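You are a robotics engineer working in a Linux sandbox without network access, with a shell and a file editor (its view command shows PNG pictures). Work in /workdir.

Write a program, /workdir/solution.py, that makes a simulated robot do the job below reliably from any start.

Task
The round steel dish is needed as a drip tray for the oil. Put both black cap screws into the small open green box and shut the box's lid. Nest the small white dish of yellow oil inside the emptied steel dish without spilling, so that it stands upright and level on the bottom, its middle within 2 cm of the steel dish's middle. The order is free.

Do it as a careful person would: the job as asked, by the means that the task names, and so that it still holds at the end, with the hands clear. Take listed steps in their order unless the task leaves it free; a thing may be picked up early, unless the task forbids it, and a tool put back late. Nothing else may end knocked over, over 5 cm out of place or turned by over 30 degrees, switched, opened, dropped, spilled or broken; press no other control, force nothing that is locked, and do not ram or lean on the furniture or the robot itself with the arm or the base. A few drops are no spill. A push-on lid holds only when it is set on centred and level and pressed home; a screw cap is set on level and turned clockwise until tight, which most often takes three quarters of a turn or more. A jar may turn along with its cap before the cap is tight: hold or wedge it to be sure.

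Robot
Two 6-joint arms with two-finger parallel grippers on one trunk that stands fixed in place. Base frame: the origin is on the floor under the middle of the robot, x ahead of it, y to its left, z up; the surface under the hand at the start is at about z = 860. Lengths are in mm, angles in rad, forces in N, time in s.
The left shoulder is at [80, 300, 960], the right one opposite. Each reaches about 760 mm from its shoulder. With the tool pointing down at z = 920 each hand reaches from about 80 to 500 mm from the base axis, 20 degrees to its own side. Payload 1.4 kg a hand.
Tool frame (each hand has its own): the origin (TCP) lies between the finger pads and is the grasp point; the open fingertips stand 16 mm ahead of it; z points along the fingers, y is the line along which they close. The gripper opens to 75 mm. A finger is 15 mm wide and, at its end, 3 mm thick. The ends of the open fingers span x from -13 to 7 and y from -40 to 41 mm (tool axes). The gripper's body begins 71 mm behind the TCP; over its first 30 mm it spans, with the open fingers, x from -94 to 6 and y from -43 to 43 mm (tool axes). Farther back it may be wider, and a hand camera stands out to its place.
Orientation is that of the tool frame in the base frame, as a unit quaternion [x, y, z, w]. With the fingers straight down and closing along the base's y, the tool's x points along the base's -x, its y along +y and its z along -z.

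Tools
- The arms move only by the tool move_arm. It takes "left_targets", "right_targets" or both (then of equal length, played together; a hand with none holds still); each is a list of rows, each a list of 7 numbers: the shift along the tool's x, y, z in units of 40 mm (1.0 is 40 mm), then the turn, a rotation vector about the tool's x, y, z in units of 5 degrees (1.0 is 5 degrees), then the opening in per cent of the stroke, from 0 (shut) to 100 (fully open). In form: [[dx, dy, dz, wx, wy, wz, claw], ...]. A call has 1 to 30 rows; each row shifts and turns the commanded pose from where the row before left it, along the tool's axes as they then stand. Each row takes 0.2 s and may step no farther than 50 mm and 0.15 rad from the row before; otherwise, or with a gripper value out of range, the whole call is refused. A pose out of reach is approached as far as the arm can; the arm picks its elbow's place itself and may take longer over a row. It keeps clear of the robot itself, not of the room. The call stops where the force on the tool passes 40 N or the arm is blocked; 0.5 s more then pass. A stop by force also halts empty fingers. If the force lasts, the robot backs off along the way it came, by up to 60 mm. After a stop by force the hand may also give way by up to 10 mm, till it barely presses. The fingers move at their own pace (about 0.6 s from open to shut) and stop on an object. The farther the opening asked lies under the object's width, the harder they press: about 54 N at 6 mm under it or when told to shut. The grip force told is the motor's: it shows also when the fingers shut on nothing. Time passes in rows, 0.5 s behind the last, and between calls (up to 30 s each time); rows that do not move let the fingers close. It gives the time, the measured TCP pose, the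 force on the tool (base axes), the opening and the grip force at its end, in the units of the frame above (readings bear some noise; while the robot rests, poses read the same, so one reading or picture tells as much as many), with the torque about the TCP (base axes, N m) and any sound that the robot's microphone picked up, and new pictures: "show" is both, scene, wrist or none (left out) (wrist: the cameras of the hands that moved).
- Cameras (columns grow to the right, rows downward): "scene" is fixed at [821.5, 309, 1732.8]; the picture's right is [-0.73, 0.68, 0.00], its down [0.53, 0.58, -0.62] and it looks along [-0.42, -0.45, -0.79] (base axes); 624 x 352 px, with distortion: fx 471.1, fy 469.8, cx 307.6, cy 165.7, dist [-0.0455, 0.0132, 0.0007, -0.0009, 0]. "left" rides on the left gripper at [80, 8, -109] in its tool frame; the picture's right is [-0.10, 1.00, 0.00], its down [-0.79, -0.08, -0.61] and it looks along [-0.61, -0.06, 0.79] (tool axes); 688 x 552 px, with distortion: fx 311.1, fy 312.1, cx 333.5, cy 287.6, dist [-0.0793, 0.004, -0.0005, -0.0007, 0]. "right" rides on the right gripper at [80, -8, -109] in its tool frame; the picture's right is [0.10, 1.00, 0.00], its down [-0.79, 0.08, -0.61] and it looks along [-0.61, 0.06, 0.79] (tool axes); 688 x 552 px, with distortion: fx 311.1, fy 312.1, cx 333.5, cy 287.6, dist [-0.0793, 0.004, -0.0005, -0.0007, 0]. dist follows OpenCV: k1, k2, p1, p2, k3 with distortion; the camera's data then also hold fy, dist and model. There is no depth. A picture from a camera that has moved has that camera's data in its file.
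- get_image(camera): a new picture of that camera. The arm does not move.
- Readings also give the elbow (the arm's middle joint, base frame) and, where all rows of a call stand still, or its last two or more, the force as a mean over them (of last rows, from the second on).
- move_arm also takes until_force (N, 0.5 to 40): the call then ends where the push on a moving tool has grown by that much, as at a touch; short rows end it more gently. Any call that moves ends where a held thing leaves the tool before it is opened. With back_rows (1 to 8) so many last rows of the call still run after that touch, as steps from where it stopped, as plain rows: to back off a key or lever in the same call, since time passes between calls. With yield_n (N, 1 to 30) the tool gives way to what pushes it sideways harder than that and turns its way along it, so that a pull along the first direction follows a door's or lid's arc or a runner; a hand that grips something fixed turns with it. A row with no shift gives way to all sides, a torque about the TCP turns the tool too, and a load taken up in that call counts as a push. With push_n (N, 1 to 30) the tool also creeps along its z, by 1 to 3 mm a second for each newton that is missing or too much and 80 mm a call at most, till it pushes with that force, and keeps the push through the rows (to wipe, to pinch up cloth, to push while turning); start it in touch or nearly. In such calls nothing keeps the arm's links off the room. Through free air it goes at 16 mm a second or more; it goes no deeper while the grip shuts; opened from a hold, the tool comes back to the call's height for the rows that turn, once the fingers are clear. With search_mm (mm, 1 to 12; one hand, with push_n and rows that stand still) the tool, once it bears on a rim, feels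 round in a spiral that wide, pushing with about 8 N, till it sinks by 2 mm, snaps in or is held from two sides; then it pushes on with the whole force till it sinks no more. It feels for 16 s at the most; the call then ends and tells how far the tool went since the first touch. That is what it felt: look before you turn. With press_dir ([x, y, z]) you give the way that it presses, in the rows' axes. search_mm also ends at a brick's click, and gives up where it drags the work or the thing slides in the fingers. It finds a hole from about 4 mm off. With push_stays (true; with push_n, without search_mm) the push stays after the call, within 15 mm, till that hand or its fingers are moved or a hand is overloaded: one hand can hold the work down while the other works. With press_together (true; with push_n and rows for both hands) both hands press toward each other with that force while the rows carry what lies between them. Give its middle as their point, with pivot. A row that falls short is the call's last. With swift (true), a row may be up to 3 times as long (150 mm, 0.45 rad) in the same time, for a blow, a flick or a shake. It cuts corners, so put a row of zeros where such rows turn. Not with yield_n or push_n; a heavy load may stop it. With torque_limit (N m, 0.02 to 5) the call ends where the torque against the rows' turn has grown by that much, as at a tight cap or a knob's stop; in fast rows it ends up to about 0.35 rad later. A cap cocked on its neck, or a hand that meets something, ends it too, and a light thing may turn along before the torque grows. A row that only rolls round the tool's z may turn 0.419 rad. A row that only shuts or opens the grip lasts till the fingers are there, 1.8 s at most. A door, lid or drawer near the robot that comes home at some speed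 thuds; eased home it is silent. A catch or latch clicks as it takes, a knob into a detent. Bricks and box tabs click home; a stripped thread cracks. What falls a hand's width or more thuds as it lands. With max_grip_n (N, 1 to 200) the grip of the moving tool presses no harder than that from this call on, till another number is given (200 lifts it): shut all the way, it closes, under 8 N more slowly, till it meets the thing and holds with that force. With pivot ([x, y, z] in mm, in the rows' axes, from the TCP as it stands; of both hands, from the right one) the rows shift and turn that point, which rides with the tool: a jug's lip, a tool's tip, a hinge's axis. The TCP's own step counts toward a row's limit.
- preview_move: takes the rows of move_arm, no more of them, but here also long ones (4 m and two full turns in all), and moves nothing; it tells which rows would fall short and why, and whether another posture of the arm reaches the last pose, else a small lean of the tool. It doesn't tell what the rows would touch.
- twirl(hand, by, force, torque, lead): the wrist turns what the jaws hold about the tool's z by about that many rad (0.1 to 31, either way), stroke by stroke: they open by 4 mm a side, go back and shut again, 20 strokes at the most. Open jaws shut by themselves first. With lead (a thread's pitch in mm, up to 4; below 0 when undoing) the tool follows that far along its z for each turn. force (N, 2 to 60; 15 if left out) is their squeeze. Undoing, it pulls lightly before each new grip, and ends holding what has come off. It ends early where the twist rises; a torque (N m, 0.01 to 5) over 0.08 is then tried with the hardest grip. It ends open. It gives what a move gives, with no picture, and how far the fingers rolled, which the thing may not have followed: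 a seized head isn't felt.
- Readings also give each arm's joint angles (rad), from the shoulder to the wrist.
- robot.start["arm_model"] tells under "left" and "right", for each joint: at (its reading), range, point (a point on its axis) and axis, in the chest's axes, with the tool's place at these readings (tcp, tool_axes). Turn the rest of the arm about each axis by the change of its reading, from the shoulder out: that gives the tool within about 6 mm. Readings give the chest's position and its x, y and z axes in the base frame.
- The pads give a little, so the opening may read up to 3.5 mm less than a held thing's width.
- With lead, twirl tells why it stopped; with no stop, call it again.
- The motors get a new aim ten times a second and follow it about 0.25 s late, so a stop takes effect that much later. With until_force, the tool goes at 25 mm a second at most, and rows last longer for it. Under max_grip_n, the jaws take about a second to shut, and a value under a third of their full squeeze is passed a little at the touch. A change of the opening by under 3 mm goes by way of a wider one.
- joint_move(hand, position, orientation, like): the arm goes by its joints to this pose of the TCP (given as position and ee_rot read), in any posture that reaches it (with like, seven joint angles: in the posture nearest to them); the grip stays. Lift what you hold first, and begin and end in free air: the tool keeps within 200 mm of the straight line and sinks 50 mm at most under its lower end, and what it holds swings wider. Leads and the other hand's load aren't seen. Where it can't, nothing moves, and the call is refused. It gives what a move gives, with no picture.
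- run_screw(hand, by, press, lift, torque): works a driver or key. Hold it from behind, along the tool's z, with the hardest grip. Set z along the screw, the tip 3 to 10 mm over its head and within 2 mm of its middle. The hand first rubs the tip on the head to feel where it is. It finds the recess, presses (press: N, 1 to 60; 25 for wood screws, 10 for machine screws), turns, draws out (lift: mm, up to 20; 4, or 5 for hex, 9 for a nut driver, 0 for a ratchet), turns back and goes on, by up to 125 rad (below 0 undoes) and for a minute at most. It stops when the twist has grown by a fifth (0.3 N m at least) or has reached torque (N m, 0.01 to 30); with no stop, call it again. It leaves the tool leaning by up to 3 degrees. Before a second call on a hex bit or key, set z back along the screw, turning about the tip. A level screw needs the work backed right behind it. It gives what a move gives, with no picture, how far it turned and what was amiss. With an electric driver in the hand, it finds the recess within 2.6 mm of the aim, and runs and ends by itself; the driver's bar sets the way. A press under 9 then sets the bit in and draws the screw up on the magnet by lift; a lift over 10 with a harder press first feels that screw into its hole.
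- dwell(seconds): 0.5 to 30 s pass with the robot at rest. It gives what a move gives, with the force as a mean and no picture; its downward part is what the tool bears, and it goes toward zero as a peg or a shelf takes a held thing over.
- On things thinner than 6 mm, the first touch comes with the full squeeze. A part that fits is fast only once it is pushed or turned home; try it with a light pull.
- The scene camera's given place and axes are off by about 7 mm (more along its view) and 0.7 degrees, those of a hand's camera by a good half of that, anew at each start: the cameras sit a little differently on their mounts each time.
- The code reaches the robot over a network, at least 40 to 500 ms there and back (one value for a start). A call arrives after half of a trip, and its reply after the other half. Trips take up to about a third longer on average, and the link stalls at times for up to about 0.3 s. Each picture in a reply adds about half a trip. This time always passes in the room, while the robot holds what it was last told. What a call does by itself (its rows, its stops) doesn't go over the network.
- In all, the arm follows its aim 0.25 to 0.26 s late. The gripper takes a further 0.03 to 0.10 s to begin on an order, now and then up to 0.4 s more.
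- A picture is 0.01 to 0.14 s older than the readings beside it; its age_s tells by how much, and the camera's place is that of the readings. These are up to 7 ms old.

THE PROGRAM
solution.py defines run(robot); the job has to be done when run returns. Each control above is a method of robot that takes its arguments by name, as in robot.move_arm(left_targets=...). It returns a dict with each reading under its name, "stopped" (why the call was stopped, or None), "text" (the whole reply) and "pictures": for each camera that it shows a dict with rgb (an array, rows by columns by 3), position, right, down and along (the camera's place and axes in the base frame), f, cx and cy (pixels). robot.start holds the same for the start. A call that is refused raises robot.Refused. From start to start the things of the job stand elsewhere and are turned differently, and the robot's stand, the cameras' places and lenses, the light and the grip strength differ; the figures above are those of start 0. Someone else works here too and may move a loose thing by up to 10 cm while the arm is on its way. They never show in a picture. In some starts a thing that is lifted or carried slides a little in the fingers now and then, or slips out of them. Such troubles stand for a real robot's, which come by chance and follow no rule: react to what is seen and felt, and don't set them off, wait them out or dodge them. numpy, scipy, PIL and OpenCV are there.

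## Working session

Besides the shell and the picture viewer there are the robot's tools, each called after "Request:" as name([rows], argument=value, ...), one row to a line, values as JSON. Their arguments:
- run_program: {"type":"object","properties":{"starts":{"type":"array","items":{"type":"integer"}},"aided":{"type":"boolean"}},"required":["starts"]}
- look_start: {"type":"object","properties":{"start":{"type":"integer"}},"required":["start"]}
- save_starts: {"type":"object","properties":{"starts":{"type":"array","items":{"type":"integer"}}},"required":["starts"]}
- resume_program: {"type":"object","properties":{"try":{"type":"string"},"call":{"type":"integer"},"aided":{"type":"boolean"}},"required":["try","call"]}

Start 0 reads:
time_s: 0.0
left_position: [395.5, 302.6, 887.8]
left_ee_rot: [0.0, 1.0, 0.003, -0.002]
left_ft_force: [0.4, -0.3, 0.7]
left_ft_torque: [-0.01, -0.02, -0.03]
left_grip_width: 74.9
left_gripper_force: 0.0
left_joint angles: [-0.005, 0.463, 0.0, 1.623, 1.059, 1.576, -0.003]
left_elbow: [197.9, 300.9, 1196.0]
right_position: [399.6, -298.9, 885.3]
right_ee_rot: [-0.003, 1.0, 0.004, 0.006]
right_ft_force: [-0.1, 0.7, -0.8]
right_ft_torque: [0.02, 0.01, -0.02]
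right_grip_width: 74.9
right_gripper_force: 0.1
right_joint angles: [0.0, 0.464, 0.0, 1.628, 1.038, 1.564, -0.005]
right_elbow: [197.9, -300.0, 1196.0]
chest position: [-0.1, -0.2, 959.9]
chest axes: [[1.0, 0.0, 0.0], [0.0, 1.0, 0.0], [0.0, 0.0, 1.0]]
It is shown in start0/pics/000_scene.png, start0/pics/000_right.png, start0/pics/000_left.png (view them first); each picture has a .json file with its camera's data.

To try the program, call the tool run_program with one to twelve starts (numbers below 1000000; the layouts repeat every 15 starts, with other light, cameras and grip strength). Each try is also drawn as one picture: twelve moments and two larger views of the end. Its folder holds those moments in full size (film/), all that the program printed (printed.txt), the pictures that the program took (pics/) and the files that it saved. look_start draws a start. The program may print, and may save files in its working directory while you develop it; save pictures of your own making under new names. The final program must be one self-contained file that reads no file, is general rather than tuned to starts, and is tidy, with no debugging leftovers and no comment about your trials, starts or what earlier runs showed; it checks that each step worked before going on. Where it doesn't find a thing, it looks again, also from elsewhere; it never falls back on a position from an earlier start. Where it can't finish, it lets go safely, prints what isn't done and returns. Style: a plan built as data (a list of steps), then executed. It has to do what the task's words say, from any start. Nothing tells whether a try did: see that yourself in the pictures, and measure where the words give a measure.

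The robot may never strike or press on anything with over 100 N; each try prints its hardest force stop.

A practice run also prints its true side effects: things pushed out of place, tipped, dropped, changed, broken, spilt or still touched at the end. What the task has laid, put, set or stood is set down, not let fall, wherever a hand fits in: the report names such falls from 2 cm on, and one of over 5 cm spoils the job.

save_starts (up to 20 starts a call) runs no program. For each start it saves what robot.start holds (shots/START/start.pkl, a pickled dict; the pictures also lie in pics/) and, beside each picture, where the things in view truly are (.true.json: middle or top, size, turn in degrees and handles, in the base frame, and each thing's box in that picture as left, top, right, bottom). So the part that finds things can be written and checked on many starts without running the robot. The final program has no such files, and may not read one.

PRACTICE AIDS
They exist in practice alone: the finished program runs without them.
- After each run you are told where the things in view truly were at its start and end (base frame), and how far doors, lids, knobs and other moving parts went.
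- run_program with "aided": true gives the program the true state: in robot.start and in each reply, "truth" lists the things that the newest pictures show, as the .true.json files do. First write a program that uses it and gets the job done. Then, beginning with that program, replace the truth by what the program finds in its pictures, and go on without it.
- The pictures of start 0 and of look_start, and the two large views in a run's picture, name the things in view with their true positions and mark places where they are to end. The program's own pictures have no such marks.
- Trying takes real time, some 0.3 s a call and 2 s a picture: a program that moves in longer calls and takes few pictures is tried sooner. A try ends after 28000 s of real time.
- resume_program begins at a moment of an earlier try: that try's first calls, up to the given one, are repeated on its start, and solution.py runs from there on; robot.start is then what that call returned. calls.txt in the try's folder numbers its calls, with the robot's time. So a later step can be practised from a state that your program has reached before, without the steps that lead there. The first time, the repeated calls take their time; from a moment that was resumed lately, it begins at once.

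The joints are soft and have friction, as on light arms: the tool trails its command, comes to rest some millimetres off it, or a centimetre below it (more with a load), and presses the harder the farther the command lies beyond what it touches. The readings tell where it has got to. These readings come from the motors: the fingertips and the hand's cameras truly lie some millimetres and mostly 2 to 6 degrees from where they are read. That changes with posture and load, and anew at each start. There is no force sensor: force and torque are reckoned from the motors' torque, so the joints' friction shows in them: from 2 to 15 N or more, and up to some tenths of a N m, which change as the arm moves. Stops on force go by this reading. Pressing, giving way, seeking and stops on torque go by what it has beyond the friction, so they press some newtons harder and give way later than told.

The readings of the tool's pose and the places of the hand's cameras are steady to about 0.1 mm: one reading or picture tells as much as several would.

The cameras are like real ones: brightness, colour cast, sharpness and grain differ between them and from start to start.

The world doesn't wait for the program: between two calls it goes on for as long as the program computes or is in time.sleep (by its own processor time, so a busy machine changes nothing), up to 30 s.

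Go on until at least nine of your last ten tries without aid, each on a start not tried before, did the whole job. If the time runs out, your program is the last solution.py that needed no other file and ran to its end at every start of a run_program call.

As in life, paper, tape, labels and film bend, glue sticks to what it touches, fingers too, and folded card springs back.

```bash
cd /workdir; ls -laR . | head -50; cat start0/pics/*.json; nproc; free -g; python3 -c "import cv2, scipy, numpy; print(cv2.__version__, scipy.__version__, numpy.__version__)"; pip list 2>/dev/null
```

```text
.:
total 16
drwxr-xr-x  4 agent agent 4096 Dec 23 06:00 .
drwxr-xr-x 22 root  root  4096 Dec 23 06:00 ..
drwxr-xr-x  2 agent agent 4096 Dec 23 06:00 pics
drwxr-xr-x  3 agent agent 4096 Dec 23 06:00 start0

./pics:
total 8
drwxr-xr-x 2 agent agent 4096 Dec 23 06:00 .
drwxr-xr-x 4 agent agent 4096 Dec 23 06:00 ..

./start0:
total 12
drwxr-xr-x 3 agent agent 4096 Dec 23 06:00 .
drwxr-xr-x 4 agent agent 4096 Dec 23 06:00 ..
drwxr-xr-x 2 agent agent 4096 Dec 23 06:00 pics

./start0/pics:
total 1232
drwxr-xr-x 2 agent agent   4096 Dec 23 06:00 .
drwxr-xr-x 3 agent agent   4096 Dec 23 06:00 ..
-rw-r--r-- 1 agent agent    275 Jan  1  1970 000_left.json
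-rw-r--r-- 1 agent agent 441130 Jan  1  1970 000_left.png
-rw-r--r-- 1 agent agent    274 Jan  1  1970 000_right.json
-rw-r--r-- 1 agent agent 409384 Jan  1  1970 000_right.png
-rw-r--r-- 1 agent agent    275 Jan  1  1970 000_scene.json
-rw-r--r-- 1 agent agent 387559 Jan  1  1970 000_scene.png
{"position": [316.9, 309.7, 996.9], "right": [0.0982, 0.9952, 0.0053], "down": [0.7891, -0.0812, 0.6089], "along": [0.6063, -0.0556, -0.7932], "f": 311.1, "cx": 333.5, "cy": 287.6, "fy": 312.1, "dist": [-0.0793, 0.004, -0.0005, -0.0007, 0], "model": "radial", "age_s": 0.034}{"position": [318.0, -308.0, 993.3], "right": [-0.1014, 0.9949, 0.0064], "down": [0.7797, 0.0756, 0.6216], "along": [0.6178, 0.068, -0.7833], "f": 311.1, "cx": 333.5, "cy": 287.6, "fy": 312.1, "dist": [-0.0793, 0.004, -0.0005, -0.0007, 0], "model": "radial", "age_s": 0.041}{"position": [821.5, 309.0, 1732.8], "right": [-0.7337, 0.6795, 0.0], "down": [0.5335, 0.5761, -0.6192], "along": [-0.4207, -0.4543, -0.7852], "f": 471.1, "cx": 307.6, "cy": 165.7, "fy": 469.8, "dist": [-0.0455, 0.0132, 0.0007, -0.0009, 0], "model": "radial", "age_s": 0.045}2
               total        used        free      shared  buff/cache   available
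Mem:               3           0           3           0           0           3
Swap:              0           0           0
4.12.0 1.16.1 2.3.5
```

View /workdir/start0/pics/000_scene.png

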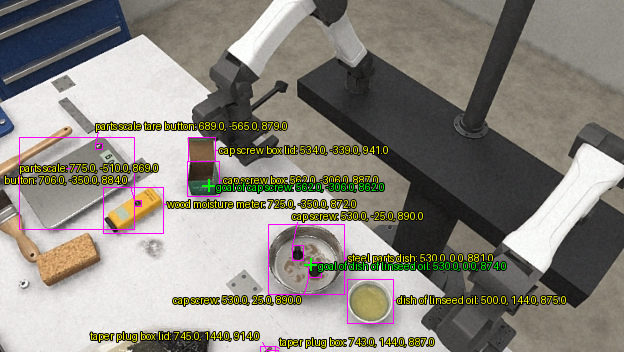

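View /workdir/start0/pics/000_right.png

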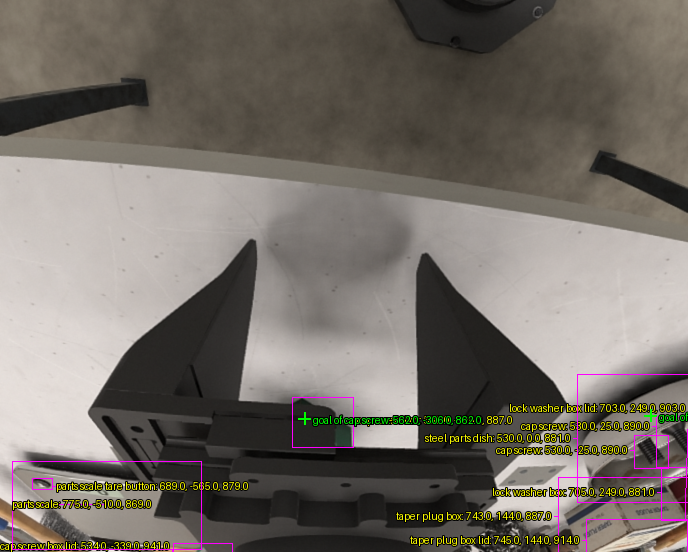

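View /workdir/start0/pics/000_left.png

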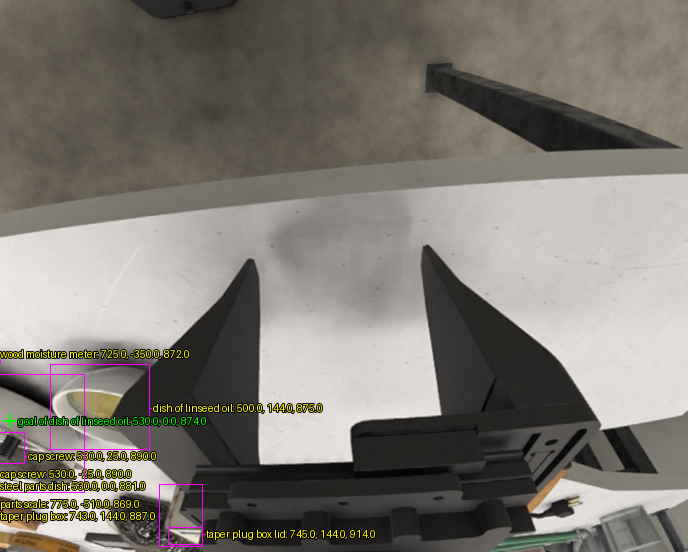

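Request:
save_starts(starts=[0,1,2,3,4,5,6,7,8,9,10,11,12,13,14,15,16,17,18,19])

```text
shots/0: start.pkl, pics/000_scene.true.json, pics/000_right.true.json, pics/000_left.true.json
shots/1: start.pkl, pics/000_scene.true.json, pics/000_right.true.json, pics/000_left.true.json
shots/2: start.pkl, pics/000_scene.true.json, pics/000_right.true.json, pics/000_left.true.json
shots/3: start.pkl, pics/000_scene.true.json, pics/000_right.true.json, pics/000_left.true.json
shots/4: start.pkl, pics/000_scene.true.json, pics/000_right.true.json, pics/000_left.true.json
shots/5: start.pkl, pics/000_scene.true.json, pics/000_right.true.json, pics/000_left.true.json
shots/6: start.pkl, pics/000_scene.true.json, pics/000_right.true.json, pics/000_left.true.json
shots/7: start.pkl, pics/000_scene.true.json, pics/000_right.true.json, pics/000_left.true.json
shots/8: start.pkl, pics/000_scene.true.json, pics/000_right.true.json, pics/000_left.true.json
shots/9: start.pkl, pics/000_scene.true.json, pics/000_right.true.json, pics/000_left.true.json
shots/10: start.pkl, pics/000_scene.true.json, pics/000_right.true.json, pics/000_left.true.json
shots/11: start.pkl, pics/000_scene.true.json, pics/000_right.true.json, pics/000_left.true.json
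shots/12: start.pkl, pics/000_scene.true.json, pics/000_right.true.json, pics/000_left.true.json
shots/13: start.pkl, pics/000_scene.true.json, pics/000_right.true.json, pics/000_left.true.json
shots/14: start.pkl, pics/000_scene.true.json, pics/000_right.true.json, pics/000_left.true.json
shots/15: start.pkl, pics/000_scene.true.json, pics/000_right.true.json, pics/000_left.true.json
shots/16: start.pkl, pics/000_scene.true.json, pics/000_right.true.json, pics/000_left.true.json
shots/17: start.pkl, pics/000_scene.true.json, pics/000_right.true.json, pics/000_left.true.json
shots/18: start.pkl, pics/000_scene.true.json, pics/000_right.true.json, pics/000_left.true.json
shots/19: start.pkl, pics/000_scene.true.json, pics/000_right.true.json, pics/000_left.true.json
```

```bash
cd /workdir; ls shots/0 shots/0/pics; cat shots/0/pics/000_scene.true.json; python3 -c "
import pickle
s=pickle.load(open('shots/0/start.pkl','rb'))
for k,v in s.items():
    if k=='pictures':
        for c,p in v.items(): print(c,{a:(b if a!='rgb' else b.shape) for a,b in p.items()})
    else: print(k,':',v)
"
```

```text
shots/0:
pics
start.pkl

shots/0/pics:
000_left.json
000_left.png
000_left.true.json
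000_right.json
000_right.png
000_right.true.json
000_scene.json
000_scene.png
000_scene.true.json
{"time_s": 0.0, "things": [{"name": "cap screw", "centre": [530.0, 25.0, 890.0], "size": [24.0, 24.0, 32.0], "yaw": -90.0, "tilt": 0, "foot_top_z": [874.0, 906.0], "box": [308, 262, 321, 277]}, {"name": "cap screw box", "top": [562.0, -306.0, 862.0], "size": [51.0, 50.0], "yaw": -41.0}, {"name": "cap screw", "centre": [530.0, -25.0, 890.0], "size": [24.0, 24.0, 32.0], "yaw": -90.0, "tilt": 0, "foot_top_z": [874.0, 906.0], "box": [292, 245, 303, 260]}, {"name": "cap screw box lid", "centre": [534.0, -339.0, 941.0], "handles": [[525.0, -348.0, 963.0]], "moves": "turns", "axis": [0.75, -0.66, 0.0], "pivot": [544.0, -327.0, 915.0], "now": 120.0, "shut_open": [0.0, 150.0], "box": [188, 137, 215, 161]}, {"name": "dish of linseed oil", "centre": [500.0, 144.0, 875.0], "size": [85.0, 83.0, 30.0], "yaw": -85.0, "tilt": 0, "foot_top_z": [860.0, 890.0], "box": [347, 279, 393, 323]}, {"name": "parts dish", "top": [530.0, 0.0, 874.0], "size": [94.0, 94.0], "yaw": -90.0}, {"name": "cap screw box", "centre": [562.0, -306.0, 887.0], "size": [57.0, 56.0, 54.0], "yaw": -41.0, "tilt": 0, "foot_top_z": [860.0, 914.0], "box": [187, 161, 219, 196]}, {"name": "button", "centre": [706.0, -350.0, 884.0], "handles": [[706.0, -350.0, 885.0]], "moves": "slides", "axis": [0.0, 0.0, -1.0], "now": -0.0, "shut_open": [0.0, 2.0], "box": [134, 200, 141, 206]}, {"name": "lock washer box lid", "centre": [703.0, 249.0, 903.0], "handles": [[680.0, 253.0, 903.0]], "moves": "turns", "axis": [0.17, 0.98, 0.0], "pivot": [731.0, 244.0, 903.0], "now": -0.0, "shut_open": [0.0, 150.0]}, {"name": "lock washer box", "centre": [705.0, 249.0, 881.0], "size": [46.0, 52.0, 42.0], "yaw": -100.0, "tilt": 0, "foot_top_z": [860.0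, 902.0]}, {"name": "wood moisture meter", "centre": [725.0, -350.0, 872.0], "size": [48.0, 130.0, 24.0], "yaw": -90.0, "tilt": 0, "foot_top_z": [860.0, 884.0], "box": [103, 187, 163, 233]}, {"name": "steel parts dish", "centre": [530.0, 0.0, 881.0], "size": [150.0, 146.0, 42.0], "yaw": -90.0, "tilt": 0, "foot_top_z": [860.0, 902.0], "box": [268, 224, 344, 294]}, {"name": "taper plug box", "centre": [743.0, 144.0, 887.0], "size": [112.0, 93.0, 55.0], "yaw": -91.0, "tilt": 0, "foot_top_z": [860.0, 915.0], "box": [260, 346, 275, 356]}, {"name": "taper plug box lid", "centre": [745.0, 144.0, 914.0], "handles": [[789.0, 143.0, 914.0]], "moves": "turns", "axis": [-0.01, -1.0, 0.0], "pivot": [696.0, 145.0, 914.0], "now": -0.0, "shut_open": [0.0, 150.0], "box": [266, 350, 278, 356]}, {"name": "parts scale tare button", "centre": [689.0, -565.0, 879.0], "handles": [[689.0, -565.0, 881.0]], "moves": "slides", "axis": [0.0, 0.0, -1.0], "now": -0.0, "shut_open": [0.0, 2.0], "box": [95, 143, 102, 149]}, {"name": "parts scale", "centre": [775.0, -510.0, 869.0], "size": [170.0, 220.0, 18.0], "yaw": -90.0, "tilt": 0, "foot_top_z": [860.0, 878.0], "box": [19, 137, 134, 229]}]}stopped : None
text : time_s: 0.0
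left_position: [395.5, 302.6, 887.8]
left_ee_rot: [0.0, 1.0, 0.003, -0.002]
left_ft_force: [0.4, -0.3, 0.7]
left_ft_torque: [-0.01, -0.02, -0.03]
left_grip_width: 74.9
left_gripper_force: 0.0
left_joint angles: [-0.005, 0.463, 0.0, 1.623, 1.059, 1.576, -0.003]
left_elbow: [197.9, 300.9, 1196.0]
right_position: [399.6, -298.9, 885.3]
right_ee_rot: [-0.003, 1.0, 0.004, 0.006]
right_ft_force: [-0.1, 0.7, -0.8]
right_ft_torque: [0.02, 0.01, -0.02]
right_grip_width: 74.9
right_gripper_force: 0.1
right_joint angles: [0.0, 0.464, 0.0, 1.628, 1.038, 1.564, -0.005]
right_elbow: [197.9, -300.0, 1196.0]
chest position: [-0.1, -0.2, 959.9]
chest axes: [[1.0, 0.0, 0.0], [0.0, 1.0, 0.0], [0.0, 0.0, 1.0]]
time_s : 0.0
left_position : [395.5, 302.6, 887.8]
left_ee_rot : [0.0, 1.0, 0.003, -0.002]
left_ft_force : [0.4, -0.3, 0.7]
left_ft_torque : [-0.01, -0.02, -0.03]
left_grip_width : 74.9
left_gripper_force : 0.0
left_joint angles : [-0.005, 0.463, 0.0, 1.623, 1.059, 1.576, -0.003]
left_elbow : [197.9, 300.9, 1196.0]
right_position : [399.6, -298.9, 885.3]
right_ee_rot : [-0.003, 1.0, 0.004, 0.006]
right_ft_force : [-0.1, 0.7, -0.8]
right_ft_torque : [0.02, 0.01, -0.02]
right_grip_width : 74.9
right_gripper_force : 0.1
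right_joint angles : [0.0, 0.464, 0.0, 1.628, 1.038, 1.564, -0.005]
right_elbow : [197.9, -300.0, 1196.0]
chest position : [-0.1, -0.2, 959.9]
chest axes : [[1.0, 0.0, 0.0], [0.0, 1.0, 0.0], [0.0, 0.0, 1.0]]
scene {'position': array([ 821.5,  309. , 1732.8]), 'right': array([-0.7337,  0.6795,  0.    ]), 'down': array([ 0.5335,  0.5761, -0.6192]), 'along': array([-0.4207, -0.4543, -0.7852]), 'f': 471.1, 'cx': 307.6, 'cy': 165.7, 'fy': 469.8, 'dist': array([-0.0455,  0.0132,  0.0007, -0.0009,  0.    ]), 'model': 'radial', 'age_s': 0.045, 'rgb': (352, 624, 3)}
right {'position': array([ 318. , -308. ,  993.3]), 'right': array([-0.1014,  0.9949,  0.0064]), 'down': array([0.7797, 0.0756, 0.6216]), 'along': array([ 0.6178,  0.068 , -0.7833]), 'f': 311.1, 'cx': 333.5, 'cy': 287.6, 'fy': 312.1, 'dist': array([-0.0793,  0.004 , -0.0005, -0.0007,  0.    ]), 'model': 'radial', 'age_s': 0.041, 'rgb': (552, 688, 3)}
left {'position': array([316.9, 309.7, 996.9]), 'right': array([0.0982, 0.9952, 0.0053]), 'down': array([ 0.7891, -0.0812,  0.6089]), 'along': array([ 0.6063, -0.0556, -0.7932]), 'f': 311.1, 'cx': 333.5, 'cy': 287.6, 'fy': 312.1, 'dist': array([-0.0793,  0.004 , -0.0005, -0.0007,  0.    ]), 'model': 'radial', 'age_s': 0.034, 'rgb': (552, 688, 3)}
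arm_model : {'left': {'at': [-0.00471, 0.46181, 0.0, 1.62333, 1.05941, 1.57568, -0.00401], 'range': [[-2.58309, 3.01942], [-1.53589, 2.05949], [0.0, 0.0], [0.03491, 3.05433], [-1.53589, 1.53589], [0.03491, 3.10669], [-2.05949, 2.05949]], 'point': [[60.0, 300.0, -40.9], [80.0, 300.1, 0.0], [80.0, 300.1, 0.0], [197.6, 300.6, 236.3], [440.4, 301.8, 168.0], [479.7, 302.0, 93.9], [440.1, 302.0, 58.7]], 'axis': [[0.0, 0.0, -1.0], [-0.0047, 1.0, 0.0], [0.0, 0.0, 0.0], [-0.0047, 1.0, 0.0], [-0.0047, 1.0, 0.0], [1.0, 0.0047, -0.0031], [0.0031, -0.005, 1.0]], 'slides': [False, False, False, False, False, False, False], 'tcp': [395.7, 302.6, -72.1], 'tool_axes': [[-1.0, -0.0007, 0.0031], [-0.0007, 1.0, 0.005], [-0.0031, 0.005, -1.0]]}, 'right': {'at': [0.00052, 0.46426, 0.0, 1.62752, 1.03777, 1.56382, -0.00489], 'range': [[-2.58309, 3.01942], [-1.53589, 2.05949], [0.0, 0.0], [0.03491, 3.05433], [-1.53589, 1.53589], [0.03491, 3.10669], [-2.05949, 2.05949]], 'point': [[60.0, -300.0, -40.9], [80.0, -300.0, 0.0], [80.0, -300.0, 0.0], [198.2, -299.9, 236.0], [440.6, -299.8, 166.1], [481.0, -299.8, 92.6], [441.9, -299.6, 56.8]], 'axis': [[0.0, 0.0, 1.0], [-0.0005, 1.0, 0.0], [0.0, 0.0, 0.0], [-0.0005, 1.0, 0.0], [-0.0005, 1.0, 0.0], [-0.9999, -0.0005, -0.0119], [0.0119, 0.0069, -0.9999]], 'slides': [False, False, False, False, False, False, False], 'tcp': [399.4, -298.9, -74.7], 'tool_axes': [[-0.9999, -0.0055, -0.0119], [-0.0056, 1.0, 0.0069], [0.0119, 0.0069, -0.9999]]}}
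```

```bash
cd /workdir; cat > sheet.py <<'E'
import sys, cv2, numpy as np
def sheet(files, out, cols=3, scale=1.0, labels=None):
    ims=[cv2.imread(f) if isinstance(f,str) else f for f in files]
    ims=[cv2.resize(i,None,fx=scale,fy=scale,interpolation=cv2.INTER_AREA if scale<1 else cv2.INTER_CUBIC) for i in ims]
    h=max(i.shape[0] for i in ims); w=max(i.shape[1] for i in ims)
    rows=(len(ims)+cols-1)//cols
    S=np.zeros((rows*h,cols*w,3),np.uint8)
    for k,i in enumerate(ims):
        i=i.copy()
        if labels: cv2.putText(i,str(labels[k]),(5,18),0,0.6,(0,0,255),2)
        S[k//cols*h:k//cols*h+i.shape[0],k%cols*w:k%cols*w+i.shape[1]]=i
    cv2.imwrite(out,S)
E
python3 -c "
from sheet import *
sheet([f'shots/{i}/pics/000_scene.png' for i in range(9)],'pics/s0.png',3,1.0,list(range(9)))
sheet([f'shots/{i}/pics/000_scene.png' for i in range(9,18)],'pics/s1.png',3,1.0,list(range(9,18)))
import json,pickle
for i in range(20):
    T=[]
    for c in ('scene','left','right'):
        for t in json.load(open(f'shots/{i}/pics/000_{c}.true.json'))['things']:
            t.pop('box',None)
            if t not in T: T.append(t)
    s=pickle.load(open(f'shots/{i}/start.pkl','rb'))
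    print('==',i,s['pictures']['scene']['position'],s['pictures']['scene']['along'],s['left_position'],s['right_position'],s['chest position'])
    for t in T:
        if any(k in t['name'] for k in ('screw','dish')): print('   ',{k:v for k,v in t.items() if k not in('moves','shut_open','tilt')})
" | sed "s/\.0\b//g; s/'//g"
```

```text
== 0 [ 821.5  309.  1732.8] [-0.4207 -0.4543 -0.7852] [395.5, 302.6, 887.8] [399.6, -298.9, 885.3] [-0.1, -0.2, 959.9]
    {name: cap screw, centre: [530, 25, 890], size: [24, 24, 32], yaw: -90, foot_top_z: [874, 906]}
    {name: cap screw box, top: [562, -306, 862], size: [51, 50], yaw: -41}
    {name: cap screw, centre: [530, -25, 890], size: [24, 24, 32], yaw: -90, foot_top_z: [874, 906]}
    {name: cap screw box lid, centre: [534, -339, 941], handles: [[525, -348, 963]], axis: [0.75, -0.66, 0], pivot: [544, -327, 915], now: 120}
    {name: dish of linseed oil, centre: [500, 144, 875], size: [85, 83, 30], yaw: -85, foot_top_z: [860, 890]}
    {name: parts dish, top: [530, 0, 874], size: [94, 94], yaw: -90}
    {name: cap screw box, centre: [562, -306, 887], size: [57, 56, 54], yaw: -41, foot_top_z: [860, 914]}
    {name: steel parts dish, centre: [530, 0, 881], size: [150, 146, 42], yaw: -90, foot_top_z: [860, 902]}
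== 1 [1023.8  292.1 1539.2] [-0.6553 -0.4559 -0.6022] [396.8, 297.4, 885.6] [307.5, -296.5, 884.4] [-0.1, 0, 960]
    {name: cap screw, centre: [580, -25, 890], size: [24, 24, 32], yaw: -90, foot_top_z: [874, 906]}
    {name: cap screw box, top: [520, -284, 862], size: [51, 50], yaw: -124}
    {name: cap screw, centre: [580, -75, 890], size: [24, 24, 32], yaw: -90, foot_top_z: [874, 906]}
    {name: cap screw box lid, centre: [484, -260, 941], handles: [[473, -253, 963]], axis: [-0.56, -0.83, 0], pivot: [497, -268, 915], now: 120}
    {name: dish of linseed oil, centre: [543, 115, 875], size: [85, 83, 30], yaw: 62, foot_top_z: [860, 890]}
    {name: parts dish, top: [580, -50, 874], size: [94, 94], yaw: -90}
    {name: cap screw box, centre: [520, -284, 887], size: [57, 56, 54], yaw: -124, foot_top_z: [860, 914]}
    {name: steel parts dish, centre: [580, -50, 881], size: [150, 146, 42], yaw: -90, foot_top_z: [860, 902]}
== 2 [1425.1  279.6 1773.1] [-0.7283 -0.3484 -0.59  ] [397, 300.9, 886.9] [393.9, -299.3, 885.1] [-0.1, -0, 959.9]
    {name: cap screw, centre: [580, -25, 890], size: [24, 24, 32], yaw: -90, foot_top_z: [874, 906]}
    {name: cap screw box, top: [624, -350, 862], size: [51, 50], yaw: 46}
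    {name: cap screw, centre: [580, -75, 890], size: [24, 24, 32], yaw: -90, foot_top_z: [874, 906]}
    {name: cap screw box lid, centre: [655, -380, 941], handles: [[664, -389, 963]], axis: [0.7, 0.72, 0], pivot: [644, -370, 915], now: 120}
    {name: dish of linseed oil, centre: [541, 118, 875], size: [85, 83, 30], yaw: -74, foot_top_z: [860, 890]}
    {name: parts dish, top: [580, -50, 874], size: [94, 94], yaw: -90}
    {name: cap screw box, centre: [624, -350, 887], size: [57, 56, 54], yaw: 46, foot_top_z: [860, 914]}
    {name: steel parts dish, centre: [580, -50, 881], size: [150, 146, 42], yaw: -90, foot_top_z: [860, 902]}
== 3 [1117.9 -103.8 1486.8] [-0.8106  0.0873 -0.579 ] [307.5, 300.3, 885.7] [396.9, -303.5, 885] [-0.1, 0.1, 960]
    {name: cap screw, centre: [530, -25, 890], size: [24, 24, 32], yaw: -90, foot_top_z: [874, 906]}
    {name: cap screw box, top: [556, -238, 862], size: [51, 50], yaw: 83}
    {name: cap screw, centre: [530, -75, 890], size: [24, 24, 32], yaw: -90, foot_top_z: [874, 906]}
    {name: cap screw box lid, centre: [599, -243, 941], handles: [[612, -245, 963]], axis: [0.12, 0.99, 0], pivot: [584, -241, 915], now: 120}
    {name: dish of linseed oil, centre: [435, 261, 875], size: [85, 83, 30], yaw: 46, foot_top_z: [860, 890]}
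    {name: parts dish, top: [530, -50, 874], size: [94, 94], yaw: -90}
    {name: cap screw box, centre: [556, -238, 887], size: [57, 56, 54], yaw: 83, foot_top_z: [860, 914]}
    {name: steel parts dish, centre: [530, -50, 881], size: [150, 146, 42], yaw: -90, foot_top_z: [860, 902]}
== 4 [1298.6 -461.  1796.6] [-0.645   0.3352 -0.6867] [395.6, 300.7, 887.6] [398.4, -300.3, 884.3] [-0.1, -0, 960.1]
    {name: cap screw, centre: [580, 25, 890], size: [24, 24, 32], yaw: -90, foot_top_z: [874, 906]}
    {name: cap screw, centre: [580, -25, 890], size: [24, 24, 32], yaw: -90, foot_top_z: [874, 906]}
    {name: cap screw box lid, centre: [724, -176, 941], handles: [[736, -171, 963]], axis: [-0.39, 0.92, 0], pivot: [710, -182, 915], now: 120}
    {name: dish of linseed oil, centre: [485, 163, 875], size: [85, 83, 30], yaw: 97, foot_top_z: [860, 890]}
    {name: parts dish, top: [580, 0, 874], size: [94, 94], yaw: -90}
    {name: cap screw box, centre: [684, -193, 887], size: [57, 56, 54], yaw: 113, foot_top_z: [860, 914]}
    {name: steel parts dish, centre: [580, 0, 881], size: [150, 146, 42], yaw: -90, foot_top_z: [860, 902]}
== 5 [ 460.5  464.3 1718.5] [ 0.0187 -0.621  -0.7836] [397.7, 300.1, 884.7] [397.9, -303, 884.4] [-0.1, -0.1, 959.9]
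    {name: cap screw, centre: [580, -25, 890], size: [24, 24, 32], yaw: -90, foot_top_z: [874, 906]}
    {name: cap screw box, top: [542, -290, 862], size: [51, 50], yaw: -167}
    {name: cap screw, centre: [580, -75, 890], size: [24, 24, 32], yaw: -90, foot_top_z: [874, 906]}
    {name: cap screw box lid, centre: [532, -248, 941], handles: [[530, -235, 963]], axis: [-0.98, -0.22, 0], pivot: [536, -263, 915], now: 120}
    {name: dish of linseed oil, centre: [625, 128, 875], size: [85, 83, 30], yaw: 30, foot_top_z: [860, 890]}
    {name: parts dish, top: [580, -50, 874], size: [94, 94], yaw: -90}
    {name: cap screw box, centre: [542, -290, 887], size: [57, 56, 54], yaw: -167, foot_top_z: [860, 914]}
    {name: steel parts dish, centre: [580, -50, 881], size: [150, 146, 42], yaw: -90, foot_top_z: [860, 902]}
== 6 [1135.  -152.7 1567.3] [-0.727   0.0951 -0.68  ] [398.9, 301.1, 886.1] [396, -301.1, 885.1] [0.1, 0, 960]
    {name: cap screw, centre: [530, -75, 890], size: [24, 24, 32], yaw: -90, foot_top_z: [874, 906]}
    {name: cap screw box, top: [682, -243, 862], size: [51, 50], yaw: -179}
    {name: cap screw, centre: [530, -125, 890], size: [24, 24, 32], yaw: -90, foot_top_z: [874, 906]}
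    {name: cap screw box lid, centre: [681, -200, 941], handles: [[681, -187, 963]], axis: [-1, -0.02, 0], pivot: [682, -215, 915], now: 120}
    {name: dish of linseed oil, centre: [511, 176, 875], size: [85, 83, 30], yaw: 117, foot_top_z: [860, 890]}
    {name: parts dish, top: [530, -100, 874], size: [94, 94], yaw: -90}
    {name: steel parts dish, centre: [530, -100, 881], size: [150, 146, 42], yaw: -90, foot_top_z: [860, 902]}
    {name: cap screw box, centre: [682, -243, 887], size: [57, 56, 54], yaw: -179, foot_top_z: [860, 914]}
    {name: screw bag, centre: [851, 267, 871], size: [193, 301, 23], yaw: -90, foot_top_z: [860, 883]}
== 7 [ 514.8 -639.5 1709.8] [-0.1274  0.509  -0.8513] [398.8, 300, 885.4] [396.8, -299.8, 885] [-0, 0.1, 959.8]
    {name: cap screw, centre: [530, -75, 890], size: [24, 24, 32], yaw: -90, foot_top_z: [874, 906]}
    {name: cap screw box, top: [509, -405, 862], size: [51, 50], yaw: 148}
    {name: cap screw, centre: [530, -125, 890], size: [24, 24, 32], yaw: -90, foot_top_z: [874, 906]}
    {name: cap screw box lid, centre: [532, -368, 941], handles: [[539, -358, 963]], axis: [-0.85, 0.53, 0], pivot: [524, -381, 915], now: 120}
    {name: dish of linseed oil, centre: [560, 122, 875], size: [85, 83, 30], yaw: -106, foot_top_z: [860, 890]}
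    {name: parts dish, top: [530, -100, 874], size: [94, 94], yaw: -90}
    {name: cap screw box, centre: [509, -405, 887], size: [57, 56, 54], yaw: 148, foot_top_z: [860, 914]}
    {name: steel parts dish, centre: [530, -100, 881], size: [150, 146, 42], yaw: -90, foot_top_z: [860, 902]}
    {name: screw bag, centre: [851, 267, 871], size: [193, 301, 23], yaw: -90, foot_top_z: [860, 883]}
== 8 [ 905.6  510.8 1538.3] [-0.4743 -0.676  -0.5639] [397, 299.4, 885.3] [396.8, -302.9, 884.3] [-0.1, -0, 960]
    {name: cap screw, centre: [580, -25, 890], size: [24, 24, 32], yaw: -90, foot_top_z: [874, 906]}
    {name: cap screw box, top: [610, -268, 862], size: [51, 50], yaw: -27}
    {name: cap screw, centre: [580, -75, 890], size: [24, 24, 32], yaw: -90, foot_top_z: [874, 906]}
    {name: cap screw box lid, centre: [591, -307, 941], handles: [[585, -318, 963]], axis: [0.89, -0.45, 0], pivot: [598, -293, 915], now: 120}
    {name: dish of linseed oil, centre: [457, 117, 875], size: [85, 83, 30], yaw: 173, foot_top_z: [860, 890]}
    {name: parts dish, top: [580, -50, 874], size: [94, 94], yaw: -90}
    {name: cap screw box, centre: [610, -268, 887], size: [57, 56, 54], yaw: -27, foot_top_z: [860, 914]}
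    {name: steel parts dish, centre: [580, -50, 881], size: [150, 146, 42], yaw: -90, foot_top_z: [860, 902]}
== 9 [ 221.7 -440.4 1760.7] [ 0.3553  0.3184 -0.8789] [398.5, 299.5, 885.5] [398.7, -299.1, 884.7] [0, -0, 960]
    {name: cap screw, centre: [580, -75, 890], size: [24, 24, 32], yaw: -90, foot_top_z: [874, 906]}
    {name: cap screw, centre: [580, -125, 890], size: [24, 24, 32], yaw: -90, foot_top_z: [874, 906]}
    {name: cap screw box lid, centre: [670, -343, 941], handles: [[657, -343, 963]], axis: [0.01, -1, 0], pivot: [685, -343, 915], now: 120}
    {name: dish of linseed oil, centre: [610, 62, 875], size: [85, 83, 30], yaw: 6, foot_top_z: [860, 890]}
    {name: parts dish, top: [580, -100, 874], size: [94, 94], yaw: -90}
    {name: steel parts dish, centre: [580, -100, 881], size: [150, 146, 42], yaw: -90, foot_top_z: [860, 902]}
    {name: cap screw box, centre: [713, -343, 887], size: [57, 56, 54], yaw: -89, foot_top_z: [860, 914]}
== 10 [1143.3  210.8 1510.5] [-0.7673 -0.3334 -0.5478] [399.3, 302.6, 885.8] [397.9, -303, 884.5] [0, -0, 960]
    {name: cap screw, centre: [580, -25, 890], size: [24, 24, 32], yaw: -90, foot_top_z: [874, 906]}
    {name: cap screw box, top: [565, -344, 862], size: [51, 50], yaw: 52}
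    {name: cap screw, centre: [580, -75, 890], size: [24, 24, 32], yaw: -90, foot_top_z: [874, 906]}
    {name: cap screw box lid, centre: [599, -371, 941], handles: [[609, -379, 963]], axis: [0.62, 0.79, 0], pivot: [587, -361, 915], now: 120}
    {name: dish of linseed oil, centre: [493, 254, 875], size: [85, 83, 30], yaw: 97, foot_top_z: [860, 890]}
    {name: parts dish, top: [580, -50, 874], size: [94, 94], yaw: -90}
    {name: cap screw box, centre: [565, -344, 887], size: [57, 56, 54], yaw: 52, foot_top_z: [860, 914]}
    {name: steel parts dish, centre: [580, -50, 881], size: [150, 146, 42], yaw: -90, foot_top_z: [860, 902]}
== 11 [ 962.2   86.2 1654.6] [-0.6223 -0.1693 -0.7642] [396.9, 297.5, 888.1] [397.9, -300.7, 885.6] [0, -0.2, 960.2]
    {name: cap screw, centre: [480, -25, 890], size: [24, 24, 32], yaw: -90, foot_top_z: [874, 906]}
    {name: cap screw box, top: [558, -242, 862], size: [51, 50], yaw: -163}
    {name: cap screw, centre: [480, -75, 890], size: [24, 24, 32], yaw: -90, foot_top_z: [874, 906]}
    {name: cap screw box lid, centre: [545, -201, 941], handles: [[541, -188, 963]], axis: [-0.95, -0.3, 0], pivot: [550, -215, 915], now: 120}
    {name: dish of linseed oil, centre: [543, 207, 875], size: [85, 83, 30], yaw: -57, foot_top_z: [860, 890]}
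    {name: parts dish, top: [480, -50, 874], size: [94, 94], yaw: -90}
    {name: cap screw box, centre: [558, -242, 887], size: [57, 56, 54], yaw: -163, foot_top_z: [860, 914]}
    {name: steel parts dish, centre: [480, -50, 881], size: [150, 146, 42], yaw: -90, foot_top_z: [860, 902]}
    {name: screw bag, centre: [801, 317, 871], size: [193, 301, 23], yaw: -90, foot_top_z: [860, 883]}
== 12 [ 818.2  456.7 1635.7] [-0.3821 -0.521  -0.7633] [399.6, 299.1, 886] [396.6, -300.8, 884.5] [-0.1, -0.1, 960]
    {name: cap screw, centre: [630, 75, 890], size: [24, 24, 32], yaw: -90, foot_top_z: [874, 906]}
    {name: cap screw box, top: [504, -171, 862], size: [51, 50], yaw: 150}
    {name: cap screw, centre: [630, 25, 890], size: [24, 24, 32], yaw: -90, foot_top_z: [874, 906]}
    {name: cap screw box lid, centre: [526, -134, 941], handles: [[532, -122, 963]], axis: [-0.87, 0.5, 0], pivot: [518, -147, 915], now: 120}
    {name: dish of linseed oil, centre: [652, 258, 875], size: [85, 83, 30], yaw: -41, foot_top_z: [860, 890]}
    {name: parts dish, top: [630, 50, 874], size: [94, 94], yaw: -90}
    {name: cap screw box, centre: [504, -171, 887], size: [57, 56, 54], yaw: 150, foot_top_z: [860, 914]}
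    {name: steel parts dish, centre: [630, 50, 881], size: [150, 146, 42], yaw: -90, foot_top_z: [860, 902]}
== 13 [1077.9  -12.  1671.4] [-0.6579 -0.0538 -0.7512] [398, 299.4, 885.5] [393.3, -301.6, 884.2] [-0.2, -0, 960]
    {name: cap screw, centre: [580, -25, 890], size: [24, 24, 32], yaw: -90, foot_top_z: [874, 906]}
    {name: cap screw box, top: [618, -303, 862], size: [51, 50], yaw: 167}
    {name: cap screw, centre: [580, -75, 890], size: [24, 24, 32], yaw: -90, foot_top_z: [874, 906]}
    {name: cap screw box lid, centre: [628, -261, 941], handles: [[631, -248, 963]], axis: [-0.97, 0.23, 0], pivot: [624, -276, 915], now: 120}
    {name: dish of linseed oil, centre: [621, 248, 875], size: [85, 83, 30], yaw: 50, foot_top_z: [860, 890]}
    {name: parts dish, top: [580, -50, 874], size: [94, 94], yaw: -90}
    {name: cap screw box, centre: [618, -303, 887], size: [57, 56, 54], yaw: 167, foot_top_z: [860, 914]}
    {name: steel parts dish, centre: [580, -50, 881], size: [150, 146, 42], yaw: -90, foot_top_z: [860, 902]}
== 14 [ 876.7 -492.6 1589.6] [-0.5219  0.435  -0.7338] [398.1, 302.8, 886.1] [394.1, -300, 885.2] [0.1, 0.1, 960.2]
    {name: cap screw, centre: [480, -25, 890], size: [24, 24, 32], yaw: -90, foot_top_z: [874, 906]}
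    {name: cap screw box, top: [578, -291, 862], size: [51, 50], yaw: -76}
    {name: cap screw, centre: [480, -75, 890], size: [24, 24, 32], yaw: -90, foot_top_z: [874, 906]}
    {name: cap screw box lid, centre: [536, -302, 941], handles: [[524, -305, 963]], axis: [0.25, -0.97, 0], pivot: [551, -298, 915], now: 120}
    {name: dish of linseed oil, centre: [492, 157, 875], size: [85, 83, 30], yaw: 116, foot_top_z: [860, 890]}
    {name: parts dish, top: [480, -50, 874], size: [94, 94], yaw: -90}
    {name: cap screw box, centre: [578, -291, 887], size: [57, 56, 54], yaw: -76, foot_top_z: [860, 914]}
    {name: steel parts dish, centre: [480, -50, 881], size: [150, 146, 42], yaw: -90, foot_top_z: [860, 902]}
    {name: screw bag, centre: [801, 317, 871], size: [193, 301, 23], yaw: -90, foot_top_z: [860, 883]}
== 15 [1123.8  688.1 1730. ] [-0.562  -0.5922 -0.5774] [396.3, 301.8, 887.2] [398.9, -299.9, 885.5] [-0.1, 0, 960]
    {name: cap screw, centre: [530, 25, 890], size: [24, 24, 32], yaw: -90, foot_top_z: [874, 906]}
    {name: cap screw box, top: [562, -306, 862], size: [51, 50], yaw: -41}
    {name: cap screw, centre: [530, -25, 890], size: [24, 24, 32], yaw: -90, foot_top_z: [874, 906]}
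    {name: cap screw box lid, centre: [534, -339, 941], handles: [[525, -348, 963]], axis: [0.75, -0.66, 0], pivot: [544, -327, 915], now: 120}
    {name: dish of linseed oil, centre: [500, 144, 875], size: [85, 83, 30], yaw: -85, foot_top_z: [860, 890]}
    {name: parts dish, top: [530, 0, 874], size: [94, 94], yaw: -90}
    {name: cap screw box, centre: [562, -306, 887], size: [57, 56, 54], yaw: -41, foot_top_z: [860, 914]}
    {name: steel parts dish, centre: [530, 0, 881], size: [150, 146, 42], yaw: -90, foot_top_z: [860, 902]}
    {name: screw bag, centre: [851, 367, 871], size: [193, 301, 23], yaw: -90, foot_top_z: [860, 883]}
== 16 [ 941.3  220.9 1659.9] [-0.5616 -0.3856 -0.7321] [396.6, 299.3, 885.9] [307.8, -299.6, 884.5] [0.2, 0.1, 960.2]
    {name: cap screw, centre: [580, -25, 890], size: [24, 24, 32], yaw: -90, foot_top_z: [874, 906]}
    {name: cap screw box, top: [520, -284, 862], size: [51, 50], yaw: -124}
    {name: cap screw, centre: [580, -75, 890], size: [24, 24, 32], yaw: -90, foot_top_z: [874, 906]}
    {name: cap screw box lid, centre: [484, -260, 941], handles: [[473, -253, 963]], axis: [-0.56, -0.83, 0], pivot: [497, -268, 915], now: 120}
    {name: dish of linseed oil, centre: [543, 115, 875], size: [85, 83, 30], yaw: 62, foot_top_z: [860, 890]}
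    {name: parts dish, top: [580, -50, 874], size: [94, 94], yaw: -90}
    {name: cap screw box, centre: [520, -284, 887], size: [57, 56, 54], yaw: -124, foot_top_z: [860, 914]}
    {name: steel parts dish, centre: [580, -50, 881], size: [150, 146, 42], yaw: -90, foot_top_z: [860, 902]}
== 17 [1175.9  179.9 1544. ] [-0.7294 -0.3769 -0.5709] [397.2, 299.1, 886.1] [394, -302.8, 884.4] [-0, -0.1, 960.1]
    {name: cap screw, centre: [580, -25, 890], size: [24, 24, 32], yaw: -90, foot_top_z: [874, 906]}
    {name: cap screw box, top: [624, -350, 862], size: [51, 50], yaw: 46}
    {name: cap screw, centre: [580, -75, 890], size: [24, 24, 32], yaw: -90, foot_top_z: [874, 906]}
    {name: cap screw box lid, centre: [655, -380, 941], handles: [[664, -389, 963]], axis: [0.7, 0.72, 0], pivot: [644, -370, 915], now: 120}
    {name: dish of linseed oil, centre: [541, 118, 875], size: [85, 83, 30], yaw: -74, foot_top_z: [860, 890]}
    {name: parts dish, top: [580, -50, 874], size: [94, 94], yaw: -90}
    {name: cap screw box, centre: [624, -350, 887], size: [57, 56, 54], yaw: 46, foot_top_z: [860, 914]}
    {name: steel parts dish, centre: [580, -50, 881], size: [150, 146, 42], yaw: -90, foot_top_z: [860, 902]}
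== 18 [ 806.9 -480.7 1581.2] [-0.4569  0.4753 -0.7519] [307.6, 300.2, 886] [397.4, -299.2, 885.4] [0, -0.1, 960.1]
    {name: cap screw, centre: [530, -25, 890], size: [24, 24, 32], yaw: -90, foot_top_z: [874, 906]}
    {name: cap screw box, top: [556, -238, 862], size: [51, 50], yaw: 83}
    {name: cap screw, centre: [530, -75, 890], size: [24, 24, 32], yaw: -90, foot_top_z: [874, 906]}
    {name: cap screw box lid, centre: [599, -243, 941], handles: [[612, -245, 963]], axis: [0.12, 0.99, 0], pivot: [584, -241, 915], now: 120}
    {name: dish of linseed oil, centre: [435, 261, 875], size: [85, 83, 30], yaw: 46, foot_top_z: [860, 890]}
    {name: parts dish, top: [530, -50, 874], size: [94, 94], yaw: -90}
    {name: cap screw box, centre: [556, -238, 887], size: [57, 56, 54], yaw: 83, foot_top_z: [860, 914]}
    {name: steel parts dish, centre: [530, -50, 881], size: [150, 146, 42], yaw: -90, foot_top_z: [860, 902]}
== 19 [ 326.4 -435.7 1708.5] [ 0.2857  0.4954 -0.8203] [399.1, 297.7, 896.4] [397.8, -302, 884.7] [-0, -0.1, 960.1]
    {name: cap screw, centre: [580, 25, 890], size: [24, 24, 32], yaw: -90, foot_top_z: [874, 906]}
    {name: cap screw box, top: [684, -193, 862], size: [51, 50], yaw: 113}
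    {name: cap screw, centre: [580, -25, 890], size: [24, 24, 32], yaw: -90, foot_top_z: [874, 906]}
    {name: cap screw box lid, centre: [724, -176, 941], handles: [[736, -171, 963]], axis: [-0.39, 0.92, 0], pivot: [710, -182, 915], now: 120}
    {name: dish of linseed oil, centre: [485, 163, 875], size: [85, 83, 30], yaw: 97, foot_top_z: [860, 890]}
    {name: parts dish, top: [580, 0, 874], size: [94, 94], yaw: -90}
    {name: cap screw box, centre: [684, -193, 887], size: [57, 56, 54], yaw: 113, foot_top_z: [860, 914]}
    {name: steel parts dish, centre: [580, 0, 881], size: [150, 146, 42], yaw: -90, foot_top_z: [860, 902]}
```

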